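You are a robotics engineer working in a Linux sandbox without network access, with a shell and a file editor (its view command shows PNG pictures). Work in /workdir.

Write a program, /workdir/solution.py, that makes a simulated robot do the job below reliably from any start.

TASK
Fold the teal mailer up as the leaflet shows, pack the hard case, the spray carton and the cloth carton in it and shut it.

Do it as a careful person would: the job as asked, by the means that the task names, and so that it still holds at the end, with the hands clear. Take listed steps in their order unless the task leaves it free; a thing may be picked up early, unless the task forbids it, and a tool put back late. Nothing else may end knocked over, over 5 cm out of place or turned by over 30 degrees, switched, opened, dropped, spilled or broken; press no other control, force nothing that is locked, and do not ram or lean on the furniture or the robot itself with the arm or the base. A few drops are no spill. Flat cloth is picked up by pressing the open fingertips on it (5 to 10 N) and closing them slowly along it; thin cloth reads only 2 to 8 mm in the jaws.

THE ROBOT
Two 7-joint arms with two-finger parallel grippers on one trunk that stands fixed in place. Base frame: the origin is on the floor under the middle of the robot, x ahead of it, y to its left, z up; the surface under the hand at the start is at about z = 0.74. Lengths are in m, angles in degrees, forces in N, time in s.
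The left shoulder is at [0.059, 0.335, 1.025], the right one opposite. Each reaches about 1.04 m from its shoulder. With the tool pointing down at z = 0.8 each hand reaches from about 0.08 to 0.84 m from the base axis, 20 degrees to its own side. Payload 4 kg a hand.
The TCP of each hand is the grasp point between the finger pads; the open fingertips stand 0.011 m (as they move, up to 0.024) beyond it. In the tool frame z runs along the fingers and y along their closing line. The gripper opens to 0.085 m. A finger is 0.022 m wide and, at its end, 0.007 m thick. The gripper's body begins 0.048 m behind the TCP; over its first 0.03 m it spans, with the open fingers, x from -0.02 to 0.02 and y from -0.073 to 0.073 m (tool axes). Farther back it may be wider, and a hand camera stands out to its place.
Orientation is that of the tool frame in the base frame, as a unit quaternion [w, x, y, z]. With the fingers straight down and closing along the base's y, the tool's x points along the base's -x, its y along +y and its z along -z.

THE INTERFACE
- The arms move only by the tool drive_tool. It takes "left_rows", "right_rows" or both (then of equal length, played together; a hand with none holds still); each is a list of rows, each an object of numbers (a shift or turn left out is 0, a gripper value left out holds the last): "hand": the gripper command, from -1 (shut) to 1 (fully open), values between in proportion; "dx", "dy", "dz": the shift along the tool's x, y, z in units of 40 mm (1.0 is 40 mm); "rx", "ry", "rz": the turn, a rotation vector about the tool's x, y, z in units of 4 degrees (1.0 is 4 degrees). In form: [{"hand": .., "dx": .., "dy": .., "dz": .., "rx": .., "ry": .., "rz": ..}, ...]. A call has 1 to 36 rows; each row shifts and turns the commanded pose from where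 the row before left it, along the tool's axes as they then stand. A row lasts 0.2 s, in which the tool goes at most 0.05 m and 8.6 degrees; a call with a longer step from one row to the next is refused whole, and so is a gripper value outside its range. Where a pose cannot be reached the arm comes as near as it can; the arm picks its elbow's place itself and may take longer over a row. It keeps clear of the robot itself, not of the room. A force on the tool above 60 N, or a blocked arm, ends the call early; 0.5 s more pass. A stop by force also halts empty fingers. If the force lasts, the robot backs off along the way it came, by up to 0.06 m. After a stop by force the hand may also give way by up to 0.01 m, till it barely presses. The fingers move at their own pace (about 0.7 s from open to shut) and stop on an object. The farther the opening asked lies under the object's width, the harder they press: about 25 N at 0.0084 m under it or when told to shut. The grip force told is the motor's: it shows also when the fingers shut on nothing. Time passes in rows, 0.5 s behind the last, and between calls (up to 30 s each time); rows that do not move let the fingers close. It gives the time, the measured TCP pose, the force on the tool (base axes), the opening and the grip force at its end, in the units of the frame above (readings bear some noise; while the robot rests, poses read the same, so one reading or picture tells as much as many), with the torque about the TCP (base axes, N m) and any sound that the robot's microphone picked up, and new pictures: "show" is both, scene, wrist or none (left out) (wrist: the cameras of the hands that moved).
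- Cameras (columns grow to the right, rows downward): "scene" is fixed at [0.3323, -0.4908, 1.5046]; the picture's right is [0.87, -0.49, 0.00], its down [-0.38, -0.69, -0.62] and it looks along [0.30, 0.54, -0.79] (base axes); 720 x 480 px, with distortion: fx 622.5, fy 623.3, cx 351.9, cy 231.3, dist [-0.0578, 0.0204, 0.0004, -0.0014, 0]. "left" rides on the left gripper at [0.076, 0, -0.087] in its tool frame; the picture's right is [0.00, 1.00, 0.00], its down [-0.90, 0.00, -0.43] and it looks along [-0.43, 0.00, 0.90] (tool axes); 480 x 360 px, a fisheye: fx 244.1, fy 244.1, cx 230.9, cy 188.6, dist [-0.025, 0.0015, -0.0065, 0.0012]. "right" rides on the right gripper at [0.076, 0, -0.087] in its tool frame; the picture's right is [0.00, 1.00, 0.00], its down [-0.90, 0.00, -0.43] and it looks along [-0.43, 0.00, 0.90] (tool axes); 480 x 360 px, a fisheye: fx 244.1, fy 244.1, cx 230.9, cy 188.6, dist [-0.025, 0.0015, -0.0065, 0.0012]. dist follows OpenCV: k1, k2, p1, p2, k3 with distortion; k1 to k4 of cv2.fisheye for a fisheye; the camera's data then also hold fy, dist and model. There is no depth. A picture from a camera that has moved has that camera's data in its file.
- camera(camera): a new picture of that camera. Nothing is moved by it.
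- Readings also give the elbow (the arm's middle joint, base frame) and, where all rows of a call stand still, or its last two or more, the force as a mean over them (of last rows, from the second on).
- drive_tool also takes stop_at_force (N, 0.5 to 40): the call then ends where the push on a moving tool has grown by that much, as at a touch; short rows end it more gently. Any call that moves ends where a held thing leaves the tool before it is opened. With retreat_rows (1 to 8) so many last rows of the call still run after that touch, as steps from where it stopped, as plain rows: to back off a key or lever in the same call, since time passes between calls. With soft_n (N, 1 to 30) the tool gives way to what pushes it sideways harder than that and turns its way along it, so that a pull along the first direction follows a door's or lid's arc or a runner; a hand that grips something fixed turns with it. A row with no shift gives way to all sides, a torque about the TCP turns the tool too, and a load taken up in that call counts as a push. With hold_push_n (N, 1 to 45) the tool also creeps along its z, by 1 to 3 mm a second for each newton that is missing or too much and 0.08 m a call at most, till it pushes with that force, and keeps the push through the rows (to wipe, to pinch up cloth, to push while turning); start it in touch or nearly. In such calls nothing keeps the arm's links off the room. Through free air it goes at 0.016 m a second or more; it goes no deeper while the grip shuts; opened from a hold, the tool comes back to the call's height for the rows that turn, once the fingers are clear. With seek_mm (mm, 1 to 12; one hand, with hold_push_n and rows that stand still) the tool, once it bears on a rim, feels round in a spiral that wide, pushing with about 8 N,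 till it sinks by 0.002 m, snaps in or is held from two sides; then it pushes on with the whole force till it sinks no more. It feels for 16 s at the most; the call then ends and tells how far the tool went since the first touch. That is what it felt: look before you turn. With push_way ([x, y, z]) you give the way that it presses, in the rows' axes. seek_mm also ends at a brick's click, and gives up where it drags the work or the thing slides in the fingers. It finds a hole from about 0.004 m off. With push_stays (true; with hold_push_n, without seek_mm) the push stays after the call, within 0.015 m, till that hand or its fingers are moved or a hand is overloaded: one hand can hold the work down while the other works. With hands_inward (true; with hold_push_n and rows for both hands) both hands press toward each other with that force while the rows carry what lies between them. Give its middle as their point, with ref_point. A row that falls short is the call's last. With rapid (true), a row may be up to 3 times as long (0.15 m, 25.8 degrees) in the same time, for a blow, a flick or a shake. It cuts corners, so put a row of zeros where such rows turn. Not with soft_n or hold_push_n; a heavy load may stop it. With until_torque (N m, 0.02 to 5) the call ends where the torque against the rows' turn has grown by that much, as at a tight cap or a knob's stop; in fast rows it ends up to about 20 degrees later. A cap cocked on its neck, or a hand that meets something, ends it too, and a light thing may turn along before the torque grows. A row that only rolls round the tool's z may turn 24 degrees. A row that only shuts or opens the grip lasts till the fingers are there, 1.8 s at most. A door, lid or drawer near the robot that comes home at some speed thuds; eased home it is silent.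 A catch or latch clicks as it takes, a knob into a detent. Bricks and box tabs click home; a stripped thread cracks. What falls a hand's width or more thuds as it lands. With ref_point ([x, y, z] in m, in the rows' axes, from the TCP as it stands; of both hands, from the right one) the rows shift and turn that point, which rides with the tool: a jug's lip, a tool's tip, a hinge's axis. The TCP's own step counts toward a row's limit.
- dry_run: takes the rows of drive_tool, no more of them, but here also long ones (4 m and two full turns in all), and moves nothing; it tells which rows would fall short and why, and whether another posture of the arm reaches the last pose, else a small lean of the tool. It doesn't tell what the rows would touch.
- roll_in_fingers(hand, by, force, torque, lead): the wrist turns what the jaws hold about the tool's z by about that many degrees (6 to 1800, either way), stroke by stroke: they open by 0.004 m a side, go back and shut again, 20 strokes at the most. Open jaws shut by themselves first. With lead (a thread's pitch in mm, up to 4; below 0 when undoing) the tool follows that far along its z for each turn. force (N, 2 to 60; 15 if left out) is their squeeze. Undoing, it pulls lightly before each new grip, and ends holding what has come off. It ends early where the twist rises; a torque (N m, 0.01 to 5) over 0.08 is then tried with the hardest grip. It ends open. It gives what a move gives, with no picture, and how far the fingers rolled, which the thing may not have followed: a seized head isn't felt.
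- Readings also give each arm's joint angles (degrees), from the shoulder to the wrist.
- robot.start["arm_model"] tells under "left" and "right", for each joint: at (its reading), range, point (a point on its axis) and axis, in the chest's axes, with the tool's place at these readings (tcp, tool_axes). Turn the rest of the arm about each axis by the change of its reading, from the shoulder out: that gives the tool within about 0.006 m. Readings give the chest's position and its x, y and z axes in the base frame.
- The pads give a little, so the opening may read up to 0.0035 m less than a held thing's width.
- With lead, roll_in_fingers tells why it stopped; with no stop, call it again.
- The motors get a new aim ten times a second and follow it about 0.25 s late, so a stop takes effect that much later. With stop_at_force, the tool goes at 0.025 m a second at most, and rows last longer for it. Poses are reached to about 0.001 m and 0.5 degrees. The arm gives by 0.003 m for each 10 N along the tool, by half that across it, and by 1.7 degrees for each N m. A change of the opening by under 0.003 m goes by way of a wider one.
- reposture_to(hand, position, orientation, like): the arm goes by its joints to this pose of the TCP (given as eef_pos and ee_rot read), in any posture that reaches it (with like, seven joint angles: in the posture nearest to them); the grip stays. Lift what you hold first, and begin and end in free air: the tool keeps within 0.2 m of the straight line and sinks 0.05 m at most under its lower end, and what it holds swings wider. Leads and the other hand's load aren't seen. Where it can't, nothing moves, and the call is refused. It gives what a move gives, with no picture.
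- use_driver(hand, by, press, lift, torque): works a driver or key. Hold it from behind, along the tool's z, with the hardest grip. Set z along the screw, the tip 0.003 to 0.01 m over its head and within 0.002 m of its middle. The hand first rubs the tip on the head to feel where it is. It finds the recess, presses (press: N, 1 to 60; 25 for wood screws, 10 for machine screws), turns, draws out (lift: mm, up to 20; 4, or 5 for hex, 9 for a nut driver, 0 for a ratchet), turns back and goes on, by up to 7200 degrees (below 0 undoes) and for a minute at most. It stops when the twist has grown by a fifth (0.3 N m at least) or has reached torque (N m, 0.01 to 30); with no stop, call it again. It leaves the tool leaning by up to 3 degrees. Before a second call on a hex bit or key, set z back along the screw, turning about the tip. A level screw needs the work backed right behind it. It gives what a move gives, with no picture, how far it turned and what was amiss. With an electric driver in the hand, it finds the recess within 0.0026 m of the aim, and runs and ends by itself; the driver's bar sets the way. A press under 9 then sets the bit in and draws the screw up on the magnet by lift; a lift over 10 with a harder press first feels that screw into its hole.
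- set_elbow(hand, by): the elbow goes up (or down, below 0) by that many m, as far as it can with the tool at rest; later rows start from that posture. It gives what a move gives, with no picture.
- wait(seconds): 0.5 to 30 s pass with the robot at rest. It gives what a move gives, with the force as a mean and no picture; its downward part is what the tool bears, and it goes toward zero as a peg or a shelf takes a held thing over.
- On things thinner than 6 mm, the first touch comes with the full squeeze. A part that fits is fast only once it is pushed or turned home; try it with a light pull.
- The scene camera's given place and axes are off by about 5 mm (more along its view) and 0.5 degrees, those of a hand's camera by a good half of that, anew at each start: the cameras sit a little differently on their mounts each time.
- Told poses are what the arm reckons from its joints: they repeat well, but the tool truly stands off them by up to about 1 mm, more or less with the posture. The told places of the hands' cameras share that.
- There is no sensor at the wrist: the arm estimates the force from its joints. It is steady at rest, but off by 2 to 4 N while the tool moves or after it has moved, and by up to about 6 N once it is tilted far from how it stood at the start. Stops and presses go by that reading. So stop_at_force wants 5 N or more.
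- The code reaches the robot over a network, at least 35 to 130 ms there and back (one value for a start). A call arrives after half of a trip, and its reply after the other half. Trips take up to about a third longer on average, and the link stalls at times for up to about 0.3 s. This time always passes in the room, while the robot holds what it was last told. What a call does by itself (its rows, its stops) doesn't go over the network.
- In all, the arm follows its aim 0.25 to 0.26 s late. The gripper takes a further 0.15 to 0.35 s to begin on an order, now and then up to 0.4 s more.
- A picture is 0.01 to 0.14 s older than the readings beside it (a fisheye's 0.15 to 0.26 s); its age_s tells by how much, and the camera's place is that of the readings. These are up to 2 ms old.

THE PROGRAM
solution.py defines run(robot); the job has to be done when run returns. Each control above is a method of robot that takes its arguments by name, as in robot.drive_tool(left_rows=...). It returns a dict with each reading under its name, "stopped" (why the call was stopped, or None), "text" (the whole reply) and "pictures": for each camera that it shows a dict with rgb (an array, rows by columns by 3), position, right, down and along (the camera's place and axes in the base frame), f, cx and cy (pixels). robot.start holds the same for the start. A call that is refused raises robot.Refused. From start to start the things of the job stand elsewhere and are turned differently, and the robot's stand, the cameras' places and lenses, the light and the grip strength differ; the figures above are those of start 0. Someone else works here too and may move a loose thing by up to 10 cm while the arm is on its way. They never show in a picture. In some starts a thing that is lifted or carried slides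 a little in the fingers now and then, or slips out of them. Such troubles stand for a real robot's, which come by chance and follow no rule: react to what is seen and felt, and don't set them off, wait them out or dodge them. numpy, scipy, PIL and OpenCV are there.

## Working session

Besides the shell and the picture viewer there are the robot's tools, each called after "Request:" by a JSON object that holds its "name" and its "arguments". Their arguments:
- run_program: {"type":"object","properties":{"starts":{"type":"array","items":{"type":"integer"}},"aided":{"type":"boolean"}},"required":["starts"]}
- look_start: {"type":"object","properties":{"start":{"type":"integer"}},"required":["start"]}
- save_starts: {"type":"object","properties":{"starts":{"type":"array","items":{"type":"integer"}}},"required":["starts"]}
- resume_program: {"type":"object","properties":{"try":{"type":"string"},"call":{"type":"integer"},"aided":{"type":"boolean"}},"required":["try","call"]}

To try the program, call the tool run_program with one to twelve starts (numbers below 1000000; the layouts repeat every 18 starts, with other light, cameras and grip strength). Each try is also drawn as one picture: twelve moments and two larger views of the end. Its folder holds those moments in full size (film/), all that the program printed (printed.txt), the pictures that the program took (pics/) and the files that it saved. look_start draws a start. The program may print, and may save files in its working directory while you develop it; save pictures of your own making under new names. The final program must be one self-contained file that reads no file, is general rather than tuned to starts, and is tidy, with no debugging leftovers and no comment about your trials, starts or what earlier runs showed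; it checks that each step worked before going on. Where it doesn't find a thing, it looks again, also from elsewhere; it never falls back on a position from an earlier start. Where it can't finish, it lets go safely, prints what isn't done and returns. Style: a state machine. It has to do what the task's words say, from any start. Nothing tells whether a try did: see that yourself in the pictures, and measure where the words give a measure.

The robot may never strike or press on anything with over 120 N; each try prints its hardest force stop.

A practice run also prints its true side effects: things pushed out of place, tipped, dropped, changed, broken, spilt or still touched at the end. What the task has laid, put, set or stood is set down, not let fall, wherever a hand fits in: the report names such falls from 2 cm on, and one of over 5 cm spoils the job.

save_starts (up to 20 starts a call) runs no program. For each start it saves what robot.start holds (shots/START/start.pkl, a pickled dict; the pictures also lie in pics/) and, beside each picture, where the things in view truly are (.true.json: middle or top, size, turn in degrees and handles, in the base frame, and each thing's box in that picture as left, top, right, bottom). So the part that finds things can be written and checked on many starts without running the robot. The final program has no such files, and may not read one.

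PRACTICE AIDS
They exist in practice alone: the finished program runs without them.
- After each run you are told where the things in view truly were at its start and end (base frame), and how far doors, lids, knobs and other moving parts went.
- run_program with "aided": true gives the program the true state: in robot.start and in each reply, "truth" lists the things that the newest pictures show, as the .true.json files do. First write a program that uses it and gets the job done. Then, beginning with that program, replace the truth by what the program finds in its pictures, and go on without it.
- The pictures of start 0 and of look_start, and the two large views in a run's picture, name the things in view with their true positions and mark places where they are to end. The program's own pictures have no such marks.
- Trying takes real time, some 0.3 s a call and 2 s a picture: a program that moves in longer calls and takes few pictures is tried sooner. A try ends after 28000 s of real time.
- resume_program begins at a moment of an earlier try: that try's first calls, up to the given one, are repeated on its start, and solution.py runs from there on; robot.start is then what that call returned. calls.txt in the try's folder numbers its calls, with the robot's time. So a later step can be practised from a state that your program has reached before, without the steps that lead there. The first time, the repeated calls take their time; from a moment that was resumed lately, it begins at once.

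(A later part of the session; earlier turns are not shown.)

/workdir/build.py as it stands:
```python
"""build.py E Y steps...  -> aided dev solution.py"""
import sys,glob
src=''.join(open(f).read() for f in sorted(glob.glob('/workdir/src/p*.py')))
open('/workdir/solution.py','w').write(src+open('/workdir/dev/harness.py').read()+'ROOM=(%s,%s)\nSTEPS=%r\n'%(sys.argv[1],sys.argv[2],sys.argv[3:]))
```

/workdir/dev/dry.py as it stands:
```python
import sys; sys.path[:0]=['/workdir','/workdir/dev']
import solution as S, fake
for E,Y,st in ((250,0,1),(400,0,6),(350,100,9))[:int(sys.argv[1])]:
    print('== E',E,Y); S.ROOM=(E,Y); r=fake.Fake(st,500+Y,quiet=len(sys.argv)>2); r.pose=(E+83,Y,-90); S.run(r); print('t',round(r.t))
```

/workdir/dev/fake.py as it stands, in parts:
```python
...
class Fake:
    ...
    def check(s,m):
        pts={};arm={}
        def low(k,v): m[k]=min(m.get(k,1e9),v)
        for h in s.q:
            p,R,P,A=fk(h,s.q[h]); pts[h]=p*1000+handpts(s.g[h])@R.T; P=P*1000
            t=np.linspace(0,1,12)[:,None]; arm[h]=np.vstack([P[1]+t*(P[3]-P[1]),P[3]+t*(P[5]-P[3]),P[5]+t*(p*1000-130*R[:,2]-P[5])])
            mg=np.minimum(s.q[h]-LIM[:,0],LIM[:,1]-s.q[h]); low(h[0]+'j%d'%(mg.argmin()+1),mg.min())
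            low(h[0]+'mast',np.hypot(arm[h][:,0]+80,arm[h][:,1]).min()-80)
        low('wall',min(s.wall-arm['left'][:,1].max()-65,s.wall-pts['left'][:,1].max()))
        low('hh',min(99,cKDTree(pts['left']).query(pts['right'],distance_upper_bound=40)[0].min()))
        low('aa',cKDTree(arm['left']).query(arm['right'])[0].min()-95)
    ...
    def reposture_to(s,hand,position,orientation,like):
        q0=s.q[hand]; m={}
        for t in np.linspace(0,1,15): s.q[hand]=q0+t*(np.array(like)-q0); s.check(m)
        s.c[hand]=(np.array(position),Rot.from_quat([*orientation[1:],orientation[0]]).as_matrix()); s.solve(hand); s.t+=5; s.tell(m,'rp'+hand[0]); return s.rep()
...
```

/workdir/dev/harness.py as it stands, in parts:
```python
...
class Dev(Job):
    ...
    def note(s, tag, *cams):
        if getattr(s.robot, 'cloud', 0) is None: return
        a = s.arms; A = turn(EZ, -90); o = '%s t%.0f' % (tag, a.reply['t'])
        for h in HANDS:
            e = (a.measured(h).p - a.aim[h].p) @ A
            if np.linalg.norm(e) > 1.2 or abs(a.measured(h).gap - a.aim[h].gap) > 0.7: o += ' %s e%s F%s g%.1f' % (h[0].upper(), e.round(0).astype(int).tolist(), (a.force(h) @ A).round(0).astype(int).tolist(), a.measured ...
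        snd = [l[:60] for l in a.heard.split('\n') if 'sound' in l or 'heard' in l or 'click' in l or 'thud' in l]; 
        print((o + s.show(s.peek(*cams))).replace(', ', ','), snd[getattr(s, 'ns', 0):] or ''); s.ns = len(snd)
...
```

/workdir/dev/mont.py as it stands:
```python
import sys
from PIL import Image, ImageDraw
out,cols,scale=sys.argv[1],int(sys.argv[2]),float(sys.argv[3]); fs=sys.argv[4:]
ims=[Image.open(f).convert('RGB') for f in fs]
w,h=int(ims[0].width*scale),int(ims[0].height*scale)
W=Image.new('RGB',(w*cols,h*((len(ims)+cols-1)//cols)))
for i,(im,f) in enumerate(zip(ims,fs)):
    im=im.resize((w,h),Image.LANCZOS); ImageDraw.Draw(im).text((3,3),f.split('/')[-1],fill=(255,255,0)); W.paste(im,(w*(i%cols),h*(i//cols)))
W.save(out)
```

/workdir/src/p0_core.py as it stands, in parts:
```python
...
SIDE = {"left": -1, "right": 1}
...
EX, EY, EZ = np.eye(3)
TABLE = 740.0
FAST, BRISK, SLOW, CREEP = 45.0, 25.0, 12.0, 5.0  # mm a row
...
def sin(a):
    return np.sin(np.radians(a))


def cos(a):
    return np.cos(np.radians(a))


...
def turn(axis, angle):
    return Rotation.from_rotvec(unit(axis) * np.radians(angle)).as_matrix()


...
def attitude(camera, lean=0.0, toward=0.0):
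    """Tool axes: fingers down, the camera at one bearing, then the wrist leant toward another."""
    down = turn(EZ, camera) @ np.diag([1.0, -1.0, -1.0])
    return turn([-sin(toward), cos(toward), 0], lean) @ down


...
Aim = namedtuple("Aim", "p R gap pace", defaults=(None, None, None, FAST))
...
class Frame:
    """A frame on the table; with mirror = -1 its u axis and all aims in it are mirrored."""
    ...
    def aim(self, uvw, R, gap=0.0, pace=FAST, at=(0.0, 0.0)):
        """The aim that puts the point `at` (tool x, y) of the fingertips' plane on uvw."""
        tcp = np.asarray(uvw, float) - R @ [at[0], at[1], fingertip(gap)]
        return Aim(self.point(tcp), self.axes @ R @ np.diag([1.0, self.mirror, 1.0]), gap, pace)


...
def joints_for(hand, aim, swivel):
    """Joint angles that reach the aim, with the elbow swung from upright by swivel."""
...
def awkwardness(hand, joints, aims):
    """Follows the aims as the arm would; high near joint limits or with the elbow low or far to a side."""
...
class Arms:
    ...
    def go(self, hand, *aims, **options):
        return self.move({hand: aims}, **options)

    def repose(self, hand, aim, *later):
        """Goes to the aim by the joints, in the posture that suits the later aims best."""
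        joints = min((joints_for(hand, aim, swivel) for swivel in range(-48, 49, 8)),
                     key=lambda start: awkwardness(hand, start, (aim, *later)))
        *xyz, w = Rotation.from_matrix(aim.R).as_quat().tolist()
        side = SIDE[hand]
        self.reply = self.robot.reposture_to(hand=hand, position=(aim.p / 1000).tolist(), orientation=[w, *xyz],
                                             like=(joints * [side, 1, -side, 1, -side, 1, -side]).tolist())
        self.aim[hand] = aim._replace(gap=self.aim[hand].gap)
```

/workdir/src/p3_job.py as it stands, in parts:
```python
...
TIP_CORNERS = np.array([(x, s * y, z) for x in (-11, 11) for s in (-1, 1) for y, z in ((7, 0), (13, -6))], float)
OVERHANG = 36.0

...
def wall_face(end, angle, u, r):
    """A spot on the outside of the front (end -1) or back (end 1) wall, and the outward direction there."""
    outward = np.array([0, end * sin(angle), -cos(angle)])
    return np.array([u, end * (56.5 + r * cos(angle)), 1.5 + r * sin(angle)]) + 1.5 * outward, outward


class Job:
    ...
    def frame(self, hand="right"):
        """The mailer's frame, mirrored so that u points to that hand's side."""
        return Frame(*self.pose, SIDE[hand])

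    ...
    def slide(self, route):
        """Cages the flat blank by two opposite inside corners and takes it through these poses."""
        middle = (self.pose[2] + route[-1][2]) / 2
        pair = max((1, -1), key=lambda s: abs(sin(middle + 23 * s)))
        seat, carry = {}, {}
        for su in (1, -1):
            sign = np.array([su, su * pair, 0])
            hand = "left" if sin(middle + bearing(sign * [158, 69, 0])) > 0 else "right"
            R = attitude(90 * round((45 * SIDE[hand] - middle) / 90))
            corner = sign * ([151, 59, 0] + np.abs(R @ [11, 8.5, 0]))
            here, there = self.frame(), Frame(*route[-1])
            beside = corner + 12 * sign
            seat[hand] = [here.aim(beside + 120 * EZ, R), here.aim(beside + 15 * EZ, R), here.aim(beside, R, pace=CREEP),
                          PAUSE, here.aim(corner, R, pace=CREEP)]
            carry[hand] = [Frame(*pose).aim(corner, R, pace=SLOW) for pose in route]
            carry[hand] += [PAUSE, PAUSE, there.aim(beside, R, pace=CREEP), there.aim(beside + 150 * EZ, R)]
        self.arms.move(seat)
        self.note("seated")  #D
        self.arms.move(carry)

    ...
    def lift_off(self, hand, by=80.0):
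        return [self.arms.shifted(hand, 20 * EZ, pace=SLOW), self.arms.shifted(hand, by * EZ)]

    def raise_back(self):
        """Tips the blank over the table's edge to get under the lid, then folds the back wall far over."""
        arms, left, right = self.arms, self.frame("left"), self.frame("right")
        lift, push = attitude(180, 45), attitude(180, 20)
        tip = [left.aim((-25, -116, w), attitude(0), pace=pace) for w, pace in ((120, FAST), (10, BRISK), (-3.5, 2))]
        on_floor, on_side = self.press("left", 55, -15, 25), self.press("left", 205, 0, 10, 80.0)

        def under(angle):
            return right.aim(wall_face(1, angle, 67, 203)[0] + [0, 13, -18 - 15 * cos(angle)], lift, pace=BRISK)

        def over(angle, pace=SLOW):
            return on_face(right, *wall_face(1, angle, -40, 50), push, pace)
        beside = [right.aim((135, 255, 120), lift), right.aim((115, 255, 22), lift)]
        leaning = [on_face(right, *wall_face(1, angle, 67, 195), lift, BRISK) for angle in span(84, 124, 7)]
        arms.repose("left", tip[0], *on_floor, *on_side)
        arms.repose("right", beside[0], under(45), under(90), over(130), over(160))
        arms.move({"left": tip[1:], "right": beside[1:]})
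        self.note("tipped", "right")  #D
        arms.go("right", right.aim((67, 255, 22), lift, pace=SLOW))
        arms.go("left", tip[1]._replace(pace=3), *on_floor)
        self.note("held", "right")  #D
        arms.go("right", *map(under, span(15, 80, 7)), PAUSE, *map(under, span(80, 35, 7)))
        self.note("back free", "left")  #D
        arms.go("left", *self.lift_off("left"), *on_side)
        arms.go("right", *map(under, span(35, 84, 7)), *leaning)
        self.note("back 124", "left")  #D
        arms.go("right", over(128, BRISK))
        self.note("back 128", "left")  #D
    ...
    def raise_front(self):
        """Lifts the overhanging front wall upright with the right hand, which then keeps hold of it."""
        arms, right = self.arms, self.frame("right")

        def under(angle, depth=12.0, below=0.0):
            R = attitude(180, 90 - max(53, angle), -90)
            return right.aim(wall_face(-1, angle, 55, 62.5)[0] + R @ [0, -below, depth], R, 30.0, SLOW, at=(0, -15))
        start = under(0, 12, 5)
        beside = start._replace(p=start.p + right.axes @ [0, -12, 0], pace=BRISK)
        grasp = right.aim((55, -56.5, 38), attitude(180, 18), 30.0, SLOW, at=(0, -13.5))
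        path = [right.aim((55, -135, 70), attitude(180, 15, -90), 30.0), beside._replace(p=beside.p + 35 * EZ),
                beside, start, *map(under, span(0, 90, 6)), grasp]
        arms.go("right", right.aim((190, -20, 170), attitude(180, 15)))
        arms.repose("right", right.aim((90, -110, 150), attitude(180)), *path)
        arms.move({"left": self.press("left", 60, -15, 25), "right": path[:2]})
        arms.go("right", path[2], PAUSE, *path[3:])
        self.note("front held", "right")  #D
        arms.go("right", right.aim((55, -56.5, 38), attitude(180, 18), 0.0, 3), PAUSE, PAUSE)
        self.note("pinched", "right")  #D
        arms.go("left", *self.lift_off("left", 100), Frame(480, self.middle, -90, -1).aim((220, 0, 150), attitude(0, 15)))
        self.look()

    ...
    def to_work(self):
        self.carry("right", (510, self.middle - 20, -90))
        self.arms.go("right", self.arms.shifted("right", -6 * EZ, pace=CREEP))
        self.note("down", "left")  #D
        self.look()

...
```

```bash
cd /workdir && python3 - <<'E'
s=open('src/p0_core.py').read()
a=s.index('    def repose(')
s=s[:a]+'''    def repose(self, hand, aim, *later):
        """Goes to the aim through free air, in a posture that suits the later aims too."""
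        signs = np.array([SIDE[hand], 1, -SIDE[hand], 1, -SIDE[hand], 1, -SIDE[hand]])
        postures = [joints_for(hand, aim, swivel) for swivel in range(-48, 49, 8)]
        costs = [awkwardness(hand, joints, (aim, *later)) for joints in postures]
        if awkwardness(hand, signs * self.reply[hand + "_joint angles"], (aim, *later)) < min(costs) + 20:
            self.go(hand, aim)
            return
        *xyz, w = Rotation.from_matrix(aim.R).as_quat().tolist()
        self.reply = self.robot.reposture_to(hand=hand, position=(aim.p / 1000).tolist(), orientation=[w, *xyz],
                                             like=(signs * postures[np.argmin(costs)]).tolist())
        self.aim[hand] = aim._replace(gap=self.aim[hand].gap)
'''
open('src/p0_core.py','w').write(s)
s=open('src/p3_job.py').read()
s=s.replace('''        tip = [left.aim((-25, -116, w), attitude(0), pace=pace) for w, pace in ((120, FAST), (10, BRISK), (-3.5, 2))]
''','''        depth = 0.33 * (self.edge + 109 - self.pose[0]) - 1
        tip = [left.aim((-25, -116, w), attitude(0), pace=pace) for w, pace in ((120, FAST), (10, BRISK), (-depth, 2))]
''').replace('205, 0, 10, 80.0','205, 0, 10, 85.0').replace('OVERHANG = 36.0','OVERHANG = 42.0').replace('[151, 59, 0] + np.abs(R @ [11, 8.5, 0])','[150.8, 58.8, 0] + np.abs(R @ [11, 7.5, 0])')
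s=s.replace('''        arms.go("left", *self.lift_off("left", 100), Frame(480, self.middle, -90, -1).aim((220, 0, 150), attitude(0, 15)))
''','''        arms.go("left", *self.lift_off("left", 100), self.frame("left").aim((110, -15, 110), attitude(0, 10)))
        arms.repose("left", Frame(self.pose[0] + 20, self.middle, -90, -1).aim((220, 0, 200), attitude(0)))
''')
open('src/p3_job.py','w').write(s)
E
python3 build.py 400 0 look raise_back
```

```text
(no output)
```

Request:
{"name": "resume_program", "arguments": {"try": "017_start6", "call": 11, "aided": true}}

```text
start 6: the program ran to its end; ended at 84 s after 28 calls; force stops 0; side effects: none; picture: runs/018_start6/film.png
truly, at the start (base frame, m): teal mailer middle [0.55, -0.012, 0.741], turned -74.0 degrees; hard case middle [0.498, 0.383, 0.757], turned 43.0 degrees; teal mailer inside top [0.554, -0.01, 0.743], turned -74.0 degrees; spray carton middle [0.504, -0.275, 0.751], turned 76.0 degrees; cloth carton middle [0.727, -0.183, 0.749], turned -158.0 degrees; teal mailer left inner wall middle [0.492, 0.184, 0.741], turned to 0.0 degrees (shut 90.0, open 0.0); teal mailer left wall top middle [0.502, 0.151, 0.741], turned to 0.0 degrees (shut 90.0, open 0.0); teal mailer left back ear middle [0.598, 0.133, 0.741], turned to 0.0 degrees (shut 90.0, open 0.0); teal mailer left outer wall middle [0.512, 0.118, 0.741], turned to -0.0 degrees (shut 90.0, open 0.0); teal mailer left lid wing middle [0.685, 0.148, 0.741], turned to 0.0 degrees (shut 90.0, open 0.0); teal mailer right front ear middle [0.502, -0.156, 0.741], turned to -0.0 degrees (shut 90.0, open 0.0); teal mailer right wall top middle [0.598, -0.175, 0.741], turned to 0.0 degrees (shut 90.0, open 0.0); teal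 mailer right outer wall middle [0.588, -0.141, 0.741], turned to -0.0 degrees (shut 90.0, open 0.0); teal mailer right inner wall middle [0.608, -0.207, 0.741], turned to 0.0 degrees (shut 90.0, open 0.0); teal mailer front wall middle [0.466, -0.036, 0.741], turned to 0.0 degrees (shut 90.0, open 0.0); teal mailer left front ear middle [0.431, 0.084, 0.741], turned to -0.0 degrees (shut 90.0, open 0.0)
truly, at the end (base frame, m): teal mailer middle [0.49, 0.008, 0.742], turned -85.0 degrees; hard case middle [0.498, 0.383, 0.757], turned 43.0 degrees; teal mailer inside top [0.494, 0.009, 0.743], turned -85.0 degrees; spray carton middle [0.467, -0.282, 0.751], turned 122.0 degrees; cloth carton middle [0.727, -0.183, 0.749], turned -158.0 degrees; teal mailer left inner wall middle [0.471, 0.212, 0.742], turned to 0.3 degrees (shut 90.0, open 0.0); teal mailer left wall top middle [0.475, 0.177, 0.742], turned to -0.2 degrees (shut 90.0, open 0.0); teal mailer left outer wall middle [0.478, 0.143, 0.742], turned to 0.0 degrees (shut 90.0, open 0.0); teal mailer left back ear middle [0.565, 0.14, 0.742], turned to 0.1 degrees (shut 90.0, open 0.0); teal mailer left front ear middle [0.392, 0.125, 0.742], turned to 0.1 degrees (shut 90.0, open 0.0); teal mailer left lid wing middle [0.654, 0.139, 0.742], turned to 0.0 degrees (shut 90.0, open 0.0); teal mailer right back ear middle [0.587, -0.109, 0.742], turned to -0.0 degrees (shut 90.0, open 0.0); teal mailer back wall middle [0.577, 0.016, 0.742], turned to 0.1 degrees (shut 90.0, open 0.0); teal mailer right inner wall middle [0.508, -0.195, 0.742], turned to -0.0 degrees (shut 90.0, open 0.0); worn wheel middle [0.678, -0.345, 0.754], turned -50.0 degrees; teal mailer right lid wing middle [0.674, -0.091, 0.742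], turned to 0.4 degrees (shut 90.0, open 0.0)
truly, parts that move: teal mailer left inner wall turns from 90 (shut) to 0 (open) degrees: 0 at the start, 0 to 0.3 on the way, 0.3 at the end; teal mailer left wall top turns from 90 (shut) to 0 (open) degrees: 0 at the start, -0.2 to 0.1 on the way, -0.2 at the end; teal mailer left back ear turns from 90 (shut) to 0 (open) degrees: 0 at the start, 0 to 0.1 on the way, 0.1 at the end; teal mailer left outer wall turns from 90 (shut) to 0 (open) degrees: -0 at the start, -0.2 to 0.1 on the way, 0 at the end; teal mailer left lid wing turns from 90 (shut) to 0 (open) degrees: 0 at the start, 0 to 0 on the way, 0 at the end; teal mailer right front ear turns from 90 (shut) to 0 (open) degrees: -0 at the start, -0 to 0.3 on the way, 0.3 at the end; teal mailer right wall top turns from 90 (shut) to 0 (open) degrees: 0 at the start, 0 to 0 on the way, -0 at the end; teal mailer right outer wall turns from 90 (shut) to 0 (open) degrees: -0 at the start, -0 to -0 on the way, 0 at the end
look t43 M [487,-1,742] -90 0 
tipped t49 L e[-1,0,2] F[-1,0,4] g0.0 R e[-1,-1,1] F[-3,0,2] g0.0 M [484,-1,764] -90 13 FW-3 
held t54 L e[-1,0,14] F[-5,-6,26] g0.0 R e[-1,-1,2] F[-3,0,0] g0.0 M [489,8,741] -85 0  
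back free t59 L e[-1,0,14] F[-6,-6,26] g0.0 R e[-1,-1,1] F[-3,-1,1] g0.0 M [489,8,741] -85 0  
back 124 t68 L e[0,-2,12] F[-2,-5,22] g86.1 R e[1,0,2] F[-3,0,1] g0.0 M [490,8,742] -85 0  
back 128 t71 L e[0,-2,12] F[-1,-6,22] g86.1 R e[-1,-1,1] F[-1,0,1] g0.0 M [490,8,742] -85 0  
back 140 t73 L e[0,-2,12] F[-1,-6,22] g86.3 R e[0,0,2] F[-2,1,1] g0.0 M [490,8,742] -85 0  
back 150 t74 L e[0,-2,12] F[-1,-5,22] g86.3 R e[0,-1,2] F[-2,1,2] g0.0 M [490,8,742] -85 0  
back 160 t76 L e[0,-2,12] F[-1,-6,23] g86.3 R e[1,-1,2] F[-2,1,1] g0.0 M [490,8,742] -85 0  
back 166 t77 L e[0,-2,12] F[-1,-6,22] g86.3 R e[0,0,2] F[-2,1,2] g0.0 M [490,8,742] -85 0  
look t84 M [490,8,742] -85 0
```

```bash
cd /workdir; ls runs/018_start6/pics | grep png | tr '\n' ' '; ls runs/018_start6/film; f=$(ls runs/018_start6/pics/*right.png | sed -n '3,4p'); python3 dev/mont.py pics/m.png 2 1.3 $f runs/018_start6/film/01* runs/018_start6/film/02*
```

```text
018_left.png 019_right.png 024_right.png 028_right.png 030_left.png 035_left.png 037_left.png 039_left.png 042_left.png 044_left.png 046_left.png 050_left.png 051_right.png 00_0s.png
01_9s.png
02_16s.png
03_25s.png
04_36s.png
05_43s.png
06_54s.png
07_63s.png
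08_68s.png
09_74s.png
10_82s.png
11_84s.png
```

View /workdir/pics/m.png

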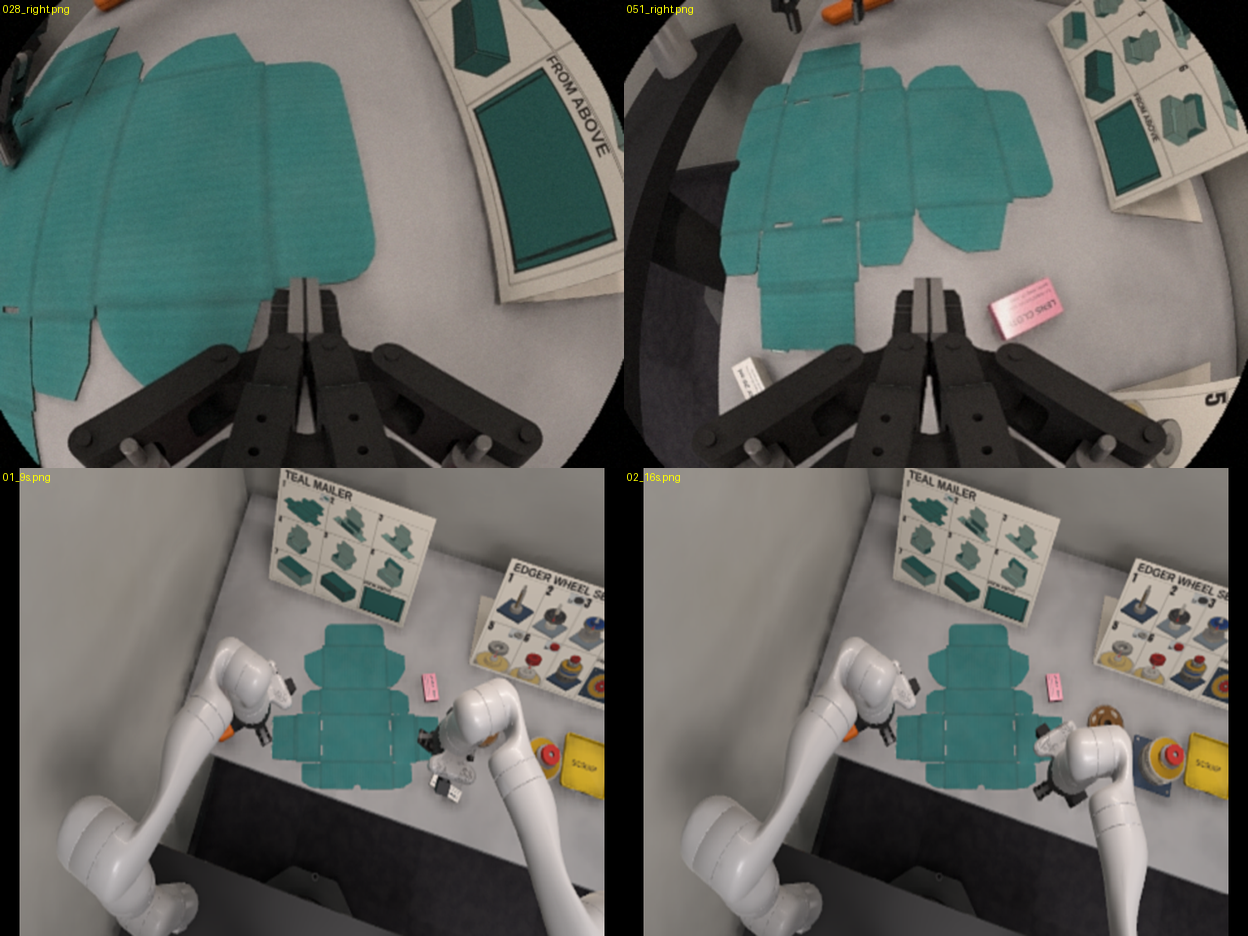

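```bash
cd /workdir && python3 - <<'E'
s=open('src/p3_job.py').read()
s=s.replace('''            return right.aim(wall_face(1, angle, 67, 203)[0] + [0, 13, -18 - 15 * cos(angle)], lift, pace=BRISK)
''','''            u, lean = np.interp(angle, [20, 50], [57, 67]), np.interp(angle, [20, 50], [68, 45])
            return right.aim(wall_face(1, angle, u, 203)[0] + [0, 13 * sin(angle), -18 - 12 * cos(angle)],
                             attitude(180, lean), pace=BRISK)
''').replace('''[right.aim((135, 255, 120), lift), right.aim((115, 255, 22), lift)]''','''[right.aim((135, 240, 110), lift)] + [right.aim((u, 248, 30), attitude(180, 68), pace=BRISK) for u in (110, 57)]''')
s=s.replace('''"right": beside[1:]})''','''"right": beside[1:2]})''').replace('''arms.go("right", right.aim((67, 255, 22), lift, pace=SLOW))''','''arms.go("right", beside[2])''').replace('''arms.repose("right", beside[0], under(45)''','''arms.repose("right", *beside, under(45)''')
open('src/p3_job.py','w').write(s)
E
python3 build.py 400 0 unfurl align raise_back raise_front to_work  && python3 dev/dry.py 3 q | grep -v "{'[lr]j4': [0-9]*\(, '[lr]j4': [0-9]*\)\?}"; python3 build.py 400 0 look raise_back
```

```text
== E 250 0
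  6 t 21.6 raise_back       L311  l    l sw 28 j7 171 r sw 14 j7  49 {'lj7': 4}
  7 t 26.6 raise_back       L312  rpr  l sw 28 j7 171 r sw -7 j7 133 {'lj7': 4}
  8 t 30.0 raise_back       L313  lr   l sw 26 j7 157 r sw  0 j7 153 {'lj7': 6}
 10 t 35.4 raise_back       L316  l    l sw 12 j7 185 r sw  2 j7 153 {'lj7': -11}
 11 t 39.6 raise_back       L318  r    l sw 12 j7 185 r sw -1 j7 143 {'lj7': -11}
 12 t 43.4 raise_back       L320  l    l sw 27 j7 171 r sw -1 j7 143 {'lj7': -21, 'wall': -30}
 13 t 47.2 raise_back       L321  r    l sw 27 j7 171 r sw  0 j7 146 {'lj7': 4, 'rj4': 4}
 14 t 49.4 raise_back       L323  r    l sw 27 j7 171 r sw -6 j7  97 {'lj7': 4, 'rj4': 6}
 15 t 51.0 raise_back       L326  r    l sw 27 j7 171 r sw -5 j7  98 {'lj7': 4}
 16 t 52.2 raise_back       L326  r    l sw 27 j7 171 r sw -4 j7 100 {'lj7': 4}
 17 t 53.4 raise_back       L326  r    l sw 27 j7 171 r sw -3 j7 102 {'lj7': 4}
 18 t 54.4 raise_back       L326  r    l sw 27 j7 171 r sw -3 j7 103 {'lj7': 4}
 19 t 59.2 raise_back       L328  r    l sw 27 j7 171 r sw -2 j7 130 {'lj7': 4, 'rj4': 4}
 20 t 60.8 raise_back       L329  lr   l sw 36 j7 196 r sw -5 j7 139 {'lj7': -22, 'wall': -26}
 21 t 62.2 raise_front      L344  r    l sw 36 j7 196 r sw  0 j7  93 {'lj7': -22, 'wall': -26}
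 22 t 67.2 raise_front      L345  rpr  l sw 36 j7 196 r sw  8 j7  23 {'lj7': -22, 'wall': -26}
 23 t 70.2 raise_front      L346  lr   l sw 11 j7 183 r sw  5 j7 -87 {'lj7': -19, 'rj4': 7, 'wall': -16}
 24 t 75.2 raise_front      L347  r    l sw 11 j7 183 r sw 18 j7  16 {'lj7': -8, 'rj4': 6, 'hh': 20}
 25 t 77.2 raise_front      L349  r    l sw 11 j7 183 r sw 17 j7  15 {'lj7': -8, 'rj4': 9}
 26 t 79.0 raise_front      L351  l    l sw 42 j7 185 r sw 17 j7  15 {'lj7': -11, 'rj4': 9, 'wall': 2}
 27 t 84.0 raise_front      L352  rpl  l sw  0 j7-110 r sw 17 j7  15 {'lj7': -11, 'rj4': 9, 'wall': 9}
t 88
== E 400 0
 24 t 75.2 raise_front      L347  r    l sw 21 j7 -96 r sw 49 j7  13 {'hh': 20}
t 83
== E 350 100
  6 t 21.6 raise_back       L311  l    l sw 23 j7 196 r sw  9 j7  52 {'lj7': -22}
  7 t 26.6 raise_back       L312  rpr  l sw 23 j7 196 r sw 25 j7  97 {'lj7': -22}
  8 t 30.0 raise_back       L313  lr   l sw 20 j7 180 r sw 43 j7 119 {'lj7': -19}
  9 t 31.2 raise_back       L315  r    l sw 20 j7 180 r sw 44 j7 118 {'lj7': -6}
 10 t 35.4 raise_back       L316  l    l sw 36 j7 220 r sw 44 j7 118 {'lj7': -49}
 11 t 39.6 raise_back       L318  r    l sw 36 j7 220 r sw 34 j7 106 {'lj7': -46}
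 12 t 43.4 raise_back       L320  l    l sw 33 j7 223 r sw 34 j7 106 {'lj7': -56, 'wall': 9}
 13 t 47.2 raise_back       L321  r    l sw 33 j7 223 r sw 27 j7 104 {'lj7': -48, 'wall': 21}
 14 t 49.4 raise_back       L323  r    l sw 33 j7 223 r sw  2 j7  64 {'lj7': -48, 'wall': 21}
 15 t 51.0 raise_back       L326  r    l sw 33 j7 223 r sw  2 j7  64 {'lj7': -48, 'wall': 21}
 16 t 52.2 raise_back       L326  r    l sw 33 j7 223 r sw  3 j7  64 {'lj7': -48, 'wall': 21}
 17 t 53.4 raise_back       L326  r    l sw 33 j7 223 r sw  3 j7  65 {'lj7': -48, 'wall': 21}
 18 t 54.4 raise_back       L326  r    l sw 33 j7 223 r sw  3 j7  65 {'lj7': -48, 'wall': 21}
 19 t 59.2 raise_back       L328  r    l sw 33 j7 223 r sw 23 j7  95 {'lj7': -48, 'wall': 21}
 20 t 60.8 raise_back       L329  lr   l sw 37 j7 230 r sw 23 j7 105 {'lj7': -56, 'wall': 9}
 21 t 62.2 raise_front      L344  r    l sw 37 j7 230 r sw  7 j7  70 {'lj7': -56, 'wall': 9}
 22 t 67.2 raise_front      L345  rpr  l sw 37 j7 230 r sw 48 j7  -5 {'lj7': -56, 'wall': 9}
 23 t 70.2 raise_front      L346  lr   l sw 37 j7 221 r sw 32 j7 -66 {'lj7': -54, 'wall': 10}
 24 t 75.2 raise_front      L347  r    l sw 37 j7 221 r sw 48 j7  -4 {'lj7': -46, 'hh': 20}
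 25 t 77.2 raise_front      L349  r    l sw 37 j7 221 r sw 47 j7  -6 {'lj7': -46}
 26 t 79.0 raise_front      L351  l    l sw 36 j7 222 r sw 47 j7  -6 {'lj7': -50, 'wall': 18}
 27 t 84.0 raise_front      L352  rpl  l sw  0 j7 -91 r sw 47 j7  -6 {'lj7': -48}
t 87
```

Request:
{"name": "resume_program", "arguments": {"try": "017_start6", "call": 11, "aided": true}}

```text
start 6: the program ran to its end; ended at 84 s after 28 calls; force stops 0; side effects: none; picture: runs/019_start6/film.png
truly, at the start (base frame, m): teal mailer middle [0.55, -0.012, 0.741], turned -74.0 degrees; hard case middle [0.498, 0.383, 0.757], turned 43.0 degrees; teal mailer inside top [0.554, -0.01, 0.743], turned -74.0 degrees; spray carton middle [0.504, -0.275, 0.751], turned 76.0 degrees; cloth carton middle [0.727, -0.183, 0.749], turned -158.0 degrees; teal mailer left inner wall middle [0.492, 0.184, 0.741], turned to 0.0 degrees (shut 90.0, open 0.0); teal mailer left wall top middle [0.502, 0.151, 0.741], turned to 0.0 degrees (shut 90.0, open 0.0); teal mailer left back ear middle [0.598, 0.133, 0.741], turned to 0.0 degrees (shut 90.0, open 0.0); teal mailer left outer wall middle [0.512, 0.118, 0.741], turned to -0.0 degrees (shut 90.0, open 0.0); teal mailer left lid wing middle [0.685, 0.148, 0.741], turned to 0.0 degrees (shut 90.0, open 0.0); teal mailer right front ear middle [0.502, -0.156, 0.741], turned to -0.0 degrees (shut 90.0, open 0.0); teal mailer right wall top middle [0.598, -0.175, 0.741], turned to 0.0 degrees (shut 90.0, open 0.0); teal mailer right outer wall middle [0.588, -0.141, 0.741], turned to -0.0 degrees (shut 90.0, open 0.0); teal mailer right inner wall middle [0.608, -0.207, 0.741], turned to 0.0 degrees (shut 90.0, open 0.0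); teal mailer front wall middle [0.466, -0.036, 0.741], turned to 0.0 degrees (shut 90.0, open 0.0); teal mailer left front ear middle [0.431, 0.084, 0.741], turned to -0.0 degrees (shut 90.0, open 0.0)
truly, at the end (base frame, m): teal mailer middle [0.478, 0.013, 0.742], turned -86.0 degrees; hard case middle [0.498, 0.383, 0.757], turned 43.0 degrees; teal mailer inside top [0.482, 0.014, 0.743], turned -86.0 degrees; spray carton middle [0.467, -0.282, 0.751], turned 122.0 degrees; cloth carton middle [0.727, -0.183, 0.749], turned -158.0 degrees; teal mailer left wall top middle [0.466, 0.183, 0.742], turned to -0.4 degrees (shut 90.0, open 0.0); teal mailer left inner wall middle [0.464, 0.217, 0.742], turned to 0.4 degrees (shut 90.0, open 0.0); teal mailer left outer wall middle [0.469, 0.148, 0.742], turned to 0.0 degrees (shut 90.0, open 0.0); teal mailer left back ear middle [0.553, 0.144, 0.755], turned to 0.1 degrees (shut 90.0, open 0.0); teal mailer left front ear middle [0.383, 0.132, 0.742], turned to 1.1 degrees (shut 90.0, open 0.0); teal mailer left lid wing middle [0.632, 0.139, 0.794], turned to 0.0 degrees (shut 90.0, open 0.0); teal mailer right lid wing middle [0.648, -0.091, 0.794], turned to 1.0 degrees (shut 90.0, open 0.0); teal mailer back wall middle [0.563, 0.019, 0.755], turned to 26.1 degrees (shut 90.0, open 0.0); teal mailer right back ear middle [0.57, -0.106, 0.755], turned to 0.0 degrees (shut 90.0, open 0.0); worn wheel middle [0.678, -0.345, 0.754], turned -50.0 degrees; teal mailer front wall middle [0.39, 0.007, 0.742], turned to 1.0 degrees (shut 90.0, open 0.0)
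truly, parts that move: teal mailer left inner wall turns from 90 (shut) to 0 (open) degrees: 0 at the start, 0 to 0.5 on the way, 0.4 at the end; teal mailer left wall top turns from 90 (shut) to 0 (open) degrees: 0 at the start, -0.4 to 0.2 on the way, -0.4 at the end; teal mailer left back ear turns from 90 (shut) to 0 (open) degrees: 0 at the start, 0 to 0.1 on the way, 0.1 at the end; teal mailer left outer wall turns from 90 (shut) to 0 (open) degrees: -0 at the start, -0.7 to 0.1 on the way, 0 at the end; teal mailer left lid wing turns from 90 (shut) to 0 (open) degrees: 0 at the start, 0 to 0 on the way, 0 at the end; teal mailer right front ear turns from 90 (shut) to 0 (open) degrees: -0 at the start, -0 to 0.3 on the way, 0.3 at the end; teal mailer right wall top turns from 90 (shut) to 0 (open) degrees: 0 at the start, 0 to 0 on the way, -0 at the end; teal mailer right outer wall turns from 90 (shut) to 0 (open) degrees: -0 at the start, -0.1 to -0 on the way, 0 at the end
look t43 M [487,-1,742] -90 0 
tipped t49 L e[0,0,3] F[0,0,5] g0.0 R e[0,-1,1] F[-4,0,2] g0.0 M [485,-1,761] -90 11 FW-3 
held t54 L e[-1,1,14] F[-6,-5,26] g0.0 R e[-1,-1,1] F[-3,0,-1] g0.0 M [478,13,741] -86 0 BW9 L6 
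back free t59 L e[-1,1,14] F[-6,-5,26] g0.0 R e[0,0,2] F[-3,-1,0] g0.0 M [478,13,741] -86 0 BW30 L1 TF2 
back 124 t67 L e[0,-2,12] F[-2,-6,23] g86.1 R e[1,-1,1] F[-3,0,2] g0.0 M [478,13,742] -86 0 BW26 LFE1 
back 128 t70 L e[0,-2,12] F[-2,-6,22] g86.1 R e[1,-1,2] F[-2,1,1] g0.0 M [478,13,742] -86 0 BW26 LFE1 
back 140 t72 L e[0,-2,12] F[-2,-5,22] g86.3 R e[1,-1,2] F[-2,1,0] g0.0 M [478,13,742] -86 0 BW26 LFE1 
back 150 t74 L e[0,-2,12] F[-2,-5,23] g86.3 R e[0,0,2] F[-2,1,1] g0.0 M [478,13,742] -86 0 BW26 LFE1 
back 160 t76 L e[0,-2,12] F[-1,-5,23] g86.3 R e[1,0,2] F[-2,1,2] g0.0 M [478,13,742] -86 0 BW26 LFE1 
back 166 t77 L e[0,-2,12] F[-1,-6,23] g86.3 R e[1,-1,3] F[-2,2,1] g0.0 M [478,13,742] -86 0 BW26 LFE1 
look t84 M [478,13,742] -86 0 BW26 LFE1
```

```bash
cd /workdir && cat > src/p1_model.py <<'E'


# ---------------------------------------------------------------- the mailer's shape

Panel = namedtuple("Panel", "parent hinge outward outline")


def make_panels():
    """The flat blank: each panel's parent, a point on its crease, the way it leaves it, and its outline."""
    def both(half):
        return half + [(-u, v) for u, v in reversed(half)]
    panels = {
        "floor": Panel(None, (0, 0), (0, 1), both([(103.2, -56.5), (103.2, 56.5)])),
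        "front wall": Panel("floor", (0, -56.5), (0, -1), both([(4, -110), (10, -119), (100, -119), (100, -56.5)])),
        "back wall": Panel("floor", (0, 56.5), (0, 1), both([(100, 56.5), (100, 119.5)])),
        "lid": Panel("back wall", (0, 119.5), (0, 1), both([(92.2, 119.5), (92.2, 229.1)])),
        "tuck flap": Panel("lid", (0, 229.1), (0, 1), both([(85, 229.1), (85, 267), (79, 280), (66, 285.5)]))}
    for hand, s in SIDE.items():
        for name, parent, outline in (
                ("front ear", "front wall", [(100, -119), (125, -118), (150, -104.5), (150, -59.5), (100, -59.5)]),
                ("back ear", "back wall", [(100, 59.5), (150, 59.5), (150, 104.5), (125, 118), (100, 119)]),
                ("lid wing", "lid", [(92.2, 121), (107, 125), (120, 133), (135, 152), (144, 169), (144, 203),
                                     (92.2, 222)]),
                ("outer wall", "floor", [(103.2, -58), (166.2, -58), (166.2, 58), (103.2, 58)]),
                ("wall top", hand + " outer wall", [(166.2, -58), (173.2, -58), (173.2, 58), (166.2, 58)]),
                ("inner wall", hand + " wall top", [(173.2, -53), (233, -51), (233, 51), (173.2, 53)])):
            panels[hand + " " + name] = Panel(parent, (s * outline[0][0], 0), (s, 0),
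                                              [(s * u, v) for u, v in outline][::s])
    return panels


PANELS = make_panels()


def panel_places(pose, folds):
    """For each panel the turn and shift that take its flat (u, v, 0) into the base frame."""
    places = {None: (turn(EZ, pose[2]), np.array([pose[0], pose[1], TABLE + 1.5]))}
    for name, panel in PANELS.items():
        R, t = places[panel.parent]
        fold = turn([panel.outward[1], -panel.outward[0], 0], folds.get(name, 0.0))
        hinge = np.array([*panel.hinge, 0.0])
        places[name] = R @ fold, t + R @ (hinge - fold @ hinge)
    return places
E
python3 - <<'E'
s=open('src/p0_core.py').read()
s=s.replace('''        if awkwardness(hand, signs * self.reply[hand + "_joint angles"], (aim, *later)) < min(costs) + 20:
            self.go(hand, aim)
''','''        now = self.aim[hand]
        halfway = Aim((now.p + aim.p) / 2, now.R @ (Rotation.from_matrix(now.R.T @ aim.R) ** 0.5).as_matrix())
        if awkwardness(hand, signs * self.reply[hand + "_joint angles"], (halfway, aim, *later)) < min(costs) + 20:
            self.go(hand, halfway, aim)
''').replace('(Rotation.from_matrix(now.R.T @ aim.R) ** 0.5).as_matrix())','Rotation.from_rotvec(spin / 2).as_matrix())').replace('''        halfway = Aim(''','''        spin = Rotation.from_matrix(now.R.T @ aim.R).as_rotvec()
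        halfway = Aim(''')
open('src/p0_core.py','w').write(s)
s=open('src/p3_job.py').read()
s=s.replace('[20, 50], [57, 67])','[20, 50], [116, 125])').replace('wall_face(1, angle, u, 203)','wall_face(1, angle, u, 132)')
s=s.replace('''[right.aim((135, 240, 110), lift)] + [right.aim((u, 248, 30), attitude(180, 68), pace=BRISK) for u in (110, 57)]''','''[right.aim((165, 180, 110), lift)] + [right.aim((u, 180, 24), attitude(180, 66), pace=BRISK) for u in (162, 116)]''')
s=s.replace('wall_face(1, angle, 67, 195)','wall_face(1, angle, 120, 120)').replace('[68, 45]','[66, 45]').replace('0.33 * (self.edge + 109 - self.pose[0]) - 1','0.36 * (self.edge + 109 - self.pose[0])')
s=s.replace('''        arms.go("left", tip[1]._replace''','''        self.note("under", "right")  #D
        arms.go("left", tip[1]._replace''')
open('src/p3_job.py','w').write(s)
E
python3 build.py 400 0 unfurl align raise_back raise_front to_work  && python3 dev/dry.py 3 q | grep -v "{'[lr]j4': [0-9]*\(, '[lr]j4': [0-9]*\)\?}"; python3 build.py 400 0 unfurl align raise_back
```

```text
== E 250 0
 24 t 75.0 raise_front      L394  r    l sw  9 j7   0 r sw 18 j7  16 {'lj4': 9, 'rj4': 6, 'hh': 20}
 26 t 78.8 raise_front      L398  l    l sw 47 j7   0 r sw 17 j7  15 {'lj4': 10, 'rj4': 9, 'wall': -11}
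 27 t 83.8 raise_front      L399  rpl  l sw  0 j7-110 r sw 17 j7  15 {'rj4': 9, 'wall': -3}
t 88
== E 400 0
 24 t 75.0 raise_front      L394  r    l sw 21 j7 -96 r sw 49 j7  13 {'hh': 20}
t 83
== E 350 100
 24 t 75.0 raise_front      L394  r    l sw 16 j7 -59 r sw 48 j7  -4 {'hh': 20}
t 83
```

Request:
{"name": "run_program", "arguments": {"starts": [6], "aided": true}}

```text
start 6: the program ran to its end; ended at 44 s after 13 calls; force stops 0; side effects: ws nut is still touched; picture: runs/020_start6/film.png
truly, at the start (base frame, m): teal mailer middle [0.55, -0.012, 0.741], turned -74.0 degrees; hard case middle [0.498, 0.383, 0.757], turned 43.0 degrees; teal mailer inside top [0.554, -0.01, 0.743], turned -74.0 degrees; spray carton middle [0.504, -0.275, 0.751], turned 76.0 degrees; cloth carton middle [0.727, -0.183, 0.749], turned -158.0 degrees; teal mailer left inner wall middle [0.492, 0.184, 0.741], turned to 0.0 degrees (shut 90.0, open 0.0); teal mailer left wall top middle [0.502, 0.151, 0.741], turned to 0.0 degrees (shut 90.0, open 0.0); teal mailer left back ear middle [0.598, 0.133, 0.741], turned to 0.0 degrees (shut 90.0, open 0.0); teal mailer left outer wall middle [0.512, 0.118, 0.741], turned to -0.0 degrees (shut 90.0, open 0.0); teal mailer left lid wing middle [0.685, 0.148, 0.741], turned to 0.0 degrees (shut 90.0, open 0.0); teal mailer right front ear middle [0.502, -0.156, 0.741], turned to -0.0 degrees (shut 90.0, open 0.0); teal mailer right wall top middle [0.598, -0.175, 0.741], turned to 0.0 degrees (shut 90.0, open 0.0); teal mailer right outer wall middle [0.588, -0.141, 0.741], turned to -0.0 degrees (shut 90.0, open 0.0); teal mailer right inner wall middle [0.608, -0.207, 0.741], turned to 0.0 degrees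 (shut 90.0, open 0.0); teal mailer front wall middle [0.466, -0.036, 0.741], turned to 0.0 degrees (shut 90.0, open 0.0); teal mailer left front ear middle [0.431, 0.084, 0.741], turned to -0.0 degrees (shut 90.0, open 0.0)
truly, at the end (base frame, m): teal mailer middle [0.478, 0.0, 0.742], turned -90.0 degrees; hard case middle [0.498, 0.383, 0.757], turned 43.0 degrees; teal mailer inside top [0.482, 0.0, 0.743], turned -90.0 degrees; spray carton middle [0.467, -0.283, 0.751], turned 122.0 degrees; cloth carton middle [0.727, -0.183, 0.749], turned -158.0 degrees; teal mailer front wall middle [0.39, 0.001, 0.742], turned to 0.0 degrees (shut 90.0, open 0.0); teal mailer right lid wing middle [0.652, -0.116, 0.742], turned to 0.0 degrees (shut 90.0, open 0.0); teal mailer right front ear middle [0.391, -0.124, 0.742], turned to 0.2 degrees (shut 90.0, open 0.0); teal mailer right back ear middle [0.564, -0.126, 0.742], turned to 0.0 degrees (shut 90.0, open 0.0); teal mailer left front ear middle [0.392, 0.125, 0.742], turned to 0.0 degrees (shut 90.0, open 0.0); teal mailer right outer wall middle [0.477, -0.135, 0.742], turned to 0.0 degrees (shut 90.0, open 0.0); worn wheel middle [0.678, -0.345, 0.754], turned -50.0 degrees; teal mailer lid middle [0.653, -0.001, 0.741], turned to 0.0 degrees (shut 90.0, open 0.0); teal mailer right wall top middle [0.477, -0.17, 0.742], turned to 0.0 degrees (shut 90.0, open 0.0); teal mailer right inner wall middle [0.477, -0.204, 0.742], turned to 0.0 degrees (shut 90.0, open 0.0); teal mailer tuck flap middle [0.735, -0.002, 0.741], turned to 0.0 degrees (shut 90.0, open 0.0)
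truly, parts that move: teal mailer left inner wall turns from 90 (shut) to 0 (open) degrees: 0 at the start, 0 to 0 on the way, 0 at the end; teal mailer left wall top turns from 90 (shut) to 0 (open) degrees: 0 at the start, 0 to 0 on the way, 0 at the end; teal mailer left back ear turns from 90 (shut) to 0 (open) degrees: 0 at the start, 0 to 0.1 on the way, 0.1 at the end; teal mailer left outer wall turns from 90 (shut) to 0 (open) degrees: -0 at the start, -0 to -0 on the way, -0 at the end; teal mailer left lid wing turns from 90 (shut) to 0 (open) degrees: 0 at the start, 0 to 0 on the way, 0 at the end; teal mailer right front ear turns from 90 (shut) to 0 (open) degrees: -0 at the start, -0 to 0.2 on the way, 0.2 at the end; teal mailer right wall top turns from 90 (shut) to 0 (open) degrees: 0 at the start, 0 to 0 on the way, 0 at the end; teal mailer right outer wall turns from 90 (shut) to 0 (open) degrees: -0 at the start, -0 to -0 on the way, 0 at the end
look t13 M [550,-12,741] -74 0 
seated t17 R e[1,0,-1] F[2,0,0] g0.0  
look t22 M [478,0,742] -90 0 
SETBACK raise_back a move was stopped: stopped in row 6 (right hand): the arm was blocked (forearm on something outside); the commanded pose is now the measured one
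setback t44 M [478,0,742] -90 0
```

```bash
cd /workdir && python3 - <<'E'
s=open('src/p3_job.py').read()
s=s.replace('''            u, lean = np.interp(angle, [20, 50], [116, 125]), np.interp(angle, [20, 50], [66, 45])
            return right.aim(wall_face(1, angle, u, 132)[0] + [0, 13 * sin(angle), -18 - 12 * cos(angle)],
                             attitude(180, lean), pace=BRISK)
''','''            flat = np.interp(angle, [20, 50], [1, 0])
            return right.aim(wall_face(1, angle, 124 - 4 * flat, 132)[0] + [0, 13 * sin(angle), -18 - 12 * cos(angle)],
                             attitude(180 - 20 * flat, 45 + 20 * flat, -20 * flat), pace=BRISK)
''').replace('attitude(180, 66), pace=BRISK) for u in (162, 116)','attitude(160, 65, -20), pace=BRISK) for u in (165, 120)')
open('src/p3_job.py','w').write(s)
s=open('dev/fake.py').read()
s=s.replace('''        low('hh',''','''        if hasattr(s,'room'):
            E,Y=s.room; st=np.array([[E+223,Y-490,z] for z in (780,810,845)])
            low('stack',cKDTree(st).query(arm['right'])[0].min()-50-50); low('table',min(pts[h][pts[h][:,0]>E][:,2].min(initial=999) for h in pts)-740+40)
            low('leaf',min((E+475+0.25*(pts[h][:,2]-740)-pts[h][:,0]).min() for h in pts))
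        low('hh',''')
open('dev/fake.py','w').write(s)
E
sed -i 's/S.ROOM=(E,Y); /S.ROOM=(E,Y+40); /; s/r.pose=(E+83,Y,-90)/r.pose=(E+77,Y+40,-90); r.room=(E,Y)/' dev/dry.py; sed -i 's/self.middle - 20/self.middle - 60/' src/p3_job.py
python3 build.py 400 40 unfurl align raise_back raise_front to_work  && python3 dev/dry.py 3 q ; python3 build.py 400 40 unfurl align raise_back
```

```text
== E 250 0
  4 t 14.0 slide            L321  lr   l sw  2 j7  45 r sw 15 j7  29 {'lj4': -3}
  5 t 16.8 slide            L323  lr   l sw  0 j7  58 r sw 16 j7  43 {'lj4': -3}
  8 t 30.6 raise_back       L359  lr   l sw -5 j7-133 r sw-34 j7 176 {'rj7': -1, 'stack': 22}
  9 t 31.6 raise_back       L361  r    l sw -5 j7-133 r sw-31 j7 174 {'rj7': -1}
 10 t 36.2 raise_back       L363  l    l sw 29 j7 -82 r sw-31 j7 174 {'lj4': 6, 'rj7': 0}
 11 t 40.4 raise_back       L365  r    l sw 29 j7 -82 r sw-34 j7 163 {'lj4': 6, 'rj7': 2}
 12 t 44.2 raise_back       L367  l    l sw 10 j7 -85 r sw-34 j7 163 {'lj4': 5}
 13 t 47.4 raise_back       L368  r    l sw 10 j7 -85 r sw-30 j7 167 {'lj4': 5, 'rj4': 5}
 14 t 49.6 raise_back       L370  r    l sw 10 j7 -85 r sw-37 j7 107 {'lj4': 5, 'rj4': 7}
 15 t 51.2 raise_back       L373  r    l sw 10 j7 -85 r sw-36 j7 108 {'lj4': 5}
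 16 t 52.4 raise_back       L373  r    l sw 10 j7 -85 r sw-36 j7 109 {'lj4': 5}
 17 t 53.6 raise_back       L373  r    l sw 10 j7 -85 r sw-36 j7 110 {'lj4': 5}
 18 t 54.6 raise_back       L373  r    l sw 10 j7 -85 r sw-36 j7 111 {'lj4': 5}
 19 t 59.2 raise_back       L375  r    l sw 10 j7 -85 r sw-33 j7 155 {'lj4': 5, 'rj4': 5}
 20 t 60.8 raise_back       L376  lr   l sw  6 j7 -87 r sw-37 j7 166 {'lj4': 6, 'rj7': 9}
 21 t 62.2 raise_front      L391  r    l sw  6 j7 -87 r sw-28 j7 115 {'lj4': 9}
 22 t 67.2 raise_front      L392  rpr  l sw  6 j7 -87 r sw  8 j7  18 {'lj4': 9}
 23 t 70.2 raise_front      L393  lr   l sw 29 j7 -79 r sw  0 j7 -74 {'lj4': 6, 'rmast': 12}
 24 t 75.2 raise_front      L394  r    l sw 29 j7 -79 r sw 17 j7  16 {'lj4': 6, 'rmast': 5, 'hh': 20}
 25 t 77.2 raise_front      L396  r    l sw 29 j7 -79 r sw 16 j7  15 {'lj4': 6}
 26 t 79.0 raise_front      L398  l    l sw  4 j7-108 r sw 16 j7  15 {'lj4': 6}
t 84
== E 400 0
  8 t 30.6 raise_back       L359  lr   l sw -6 j7-122 r sw 16 j7 154 {'stack': 22}
 24 t 75.2 raise_front      L394  r    l sw 14 j7 -72 r sw 49 j7   8 {'hh': 20}
t 83
== E 350 100
  4 t 14.0 slide            L321  lr   l sw  1 j7  81 r sw 10 j7  44 {'lj4': 9}
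  5 t 16.8 slide            L323  lr   l sw  1 j7  85 r sw 10 j7  48 {'lj4': 9}
  8 t 30.6 raise_back       L359  lr   l sw -5 j7-106 r sw  4 j7 168 {'rj7': 7, 'stack': 22}
  9 t 31.6 raise_back       L361  r    l sw -5 j7-106 r sw  6 j7 168 {'rj7': 6}
 10 t 36.2 raise_back       L363  l    l sw 15 j7 -52 r sw  6 j7 168 {'rj7': 6}
 11 t 40.4 raise_back       L365  r    l sw 15 j7 -52 r sw  2 j7 144 {'rj7': 9}
 24 t 75.2 raise_front      L394  r    l sw 14 j7 -50 r sw 48 j7  -6 {'hh': 20}
t 84
```

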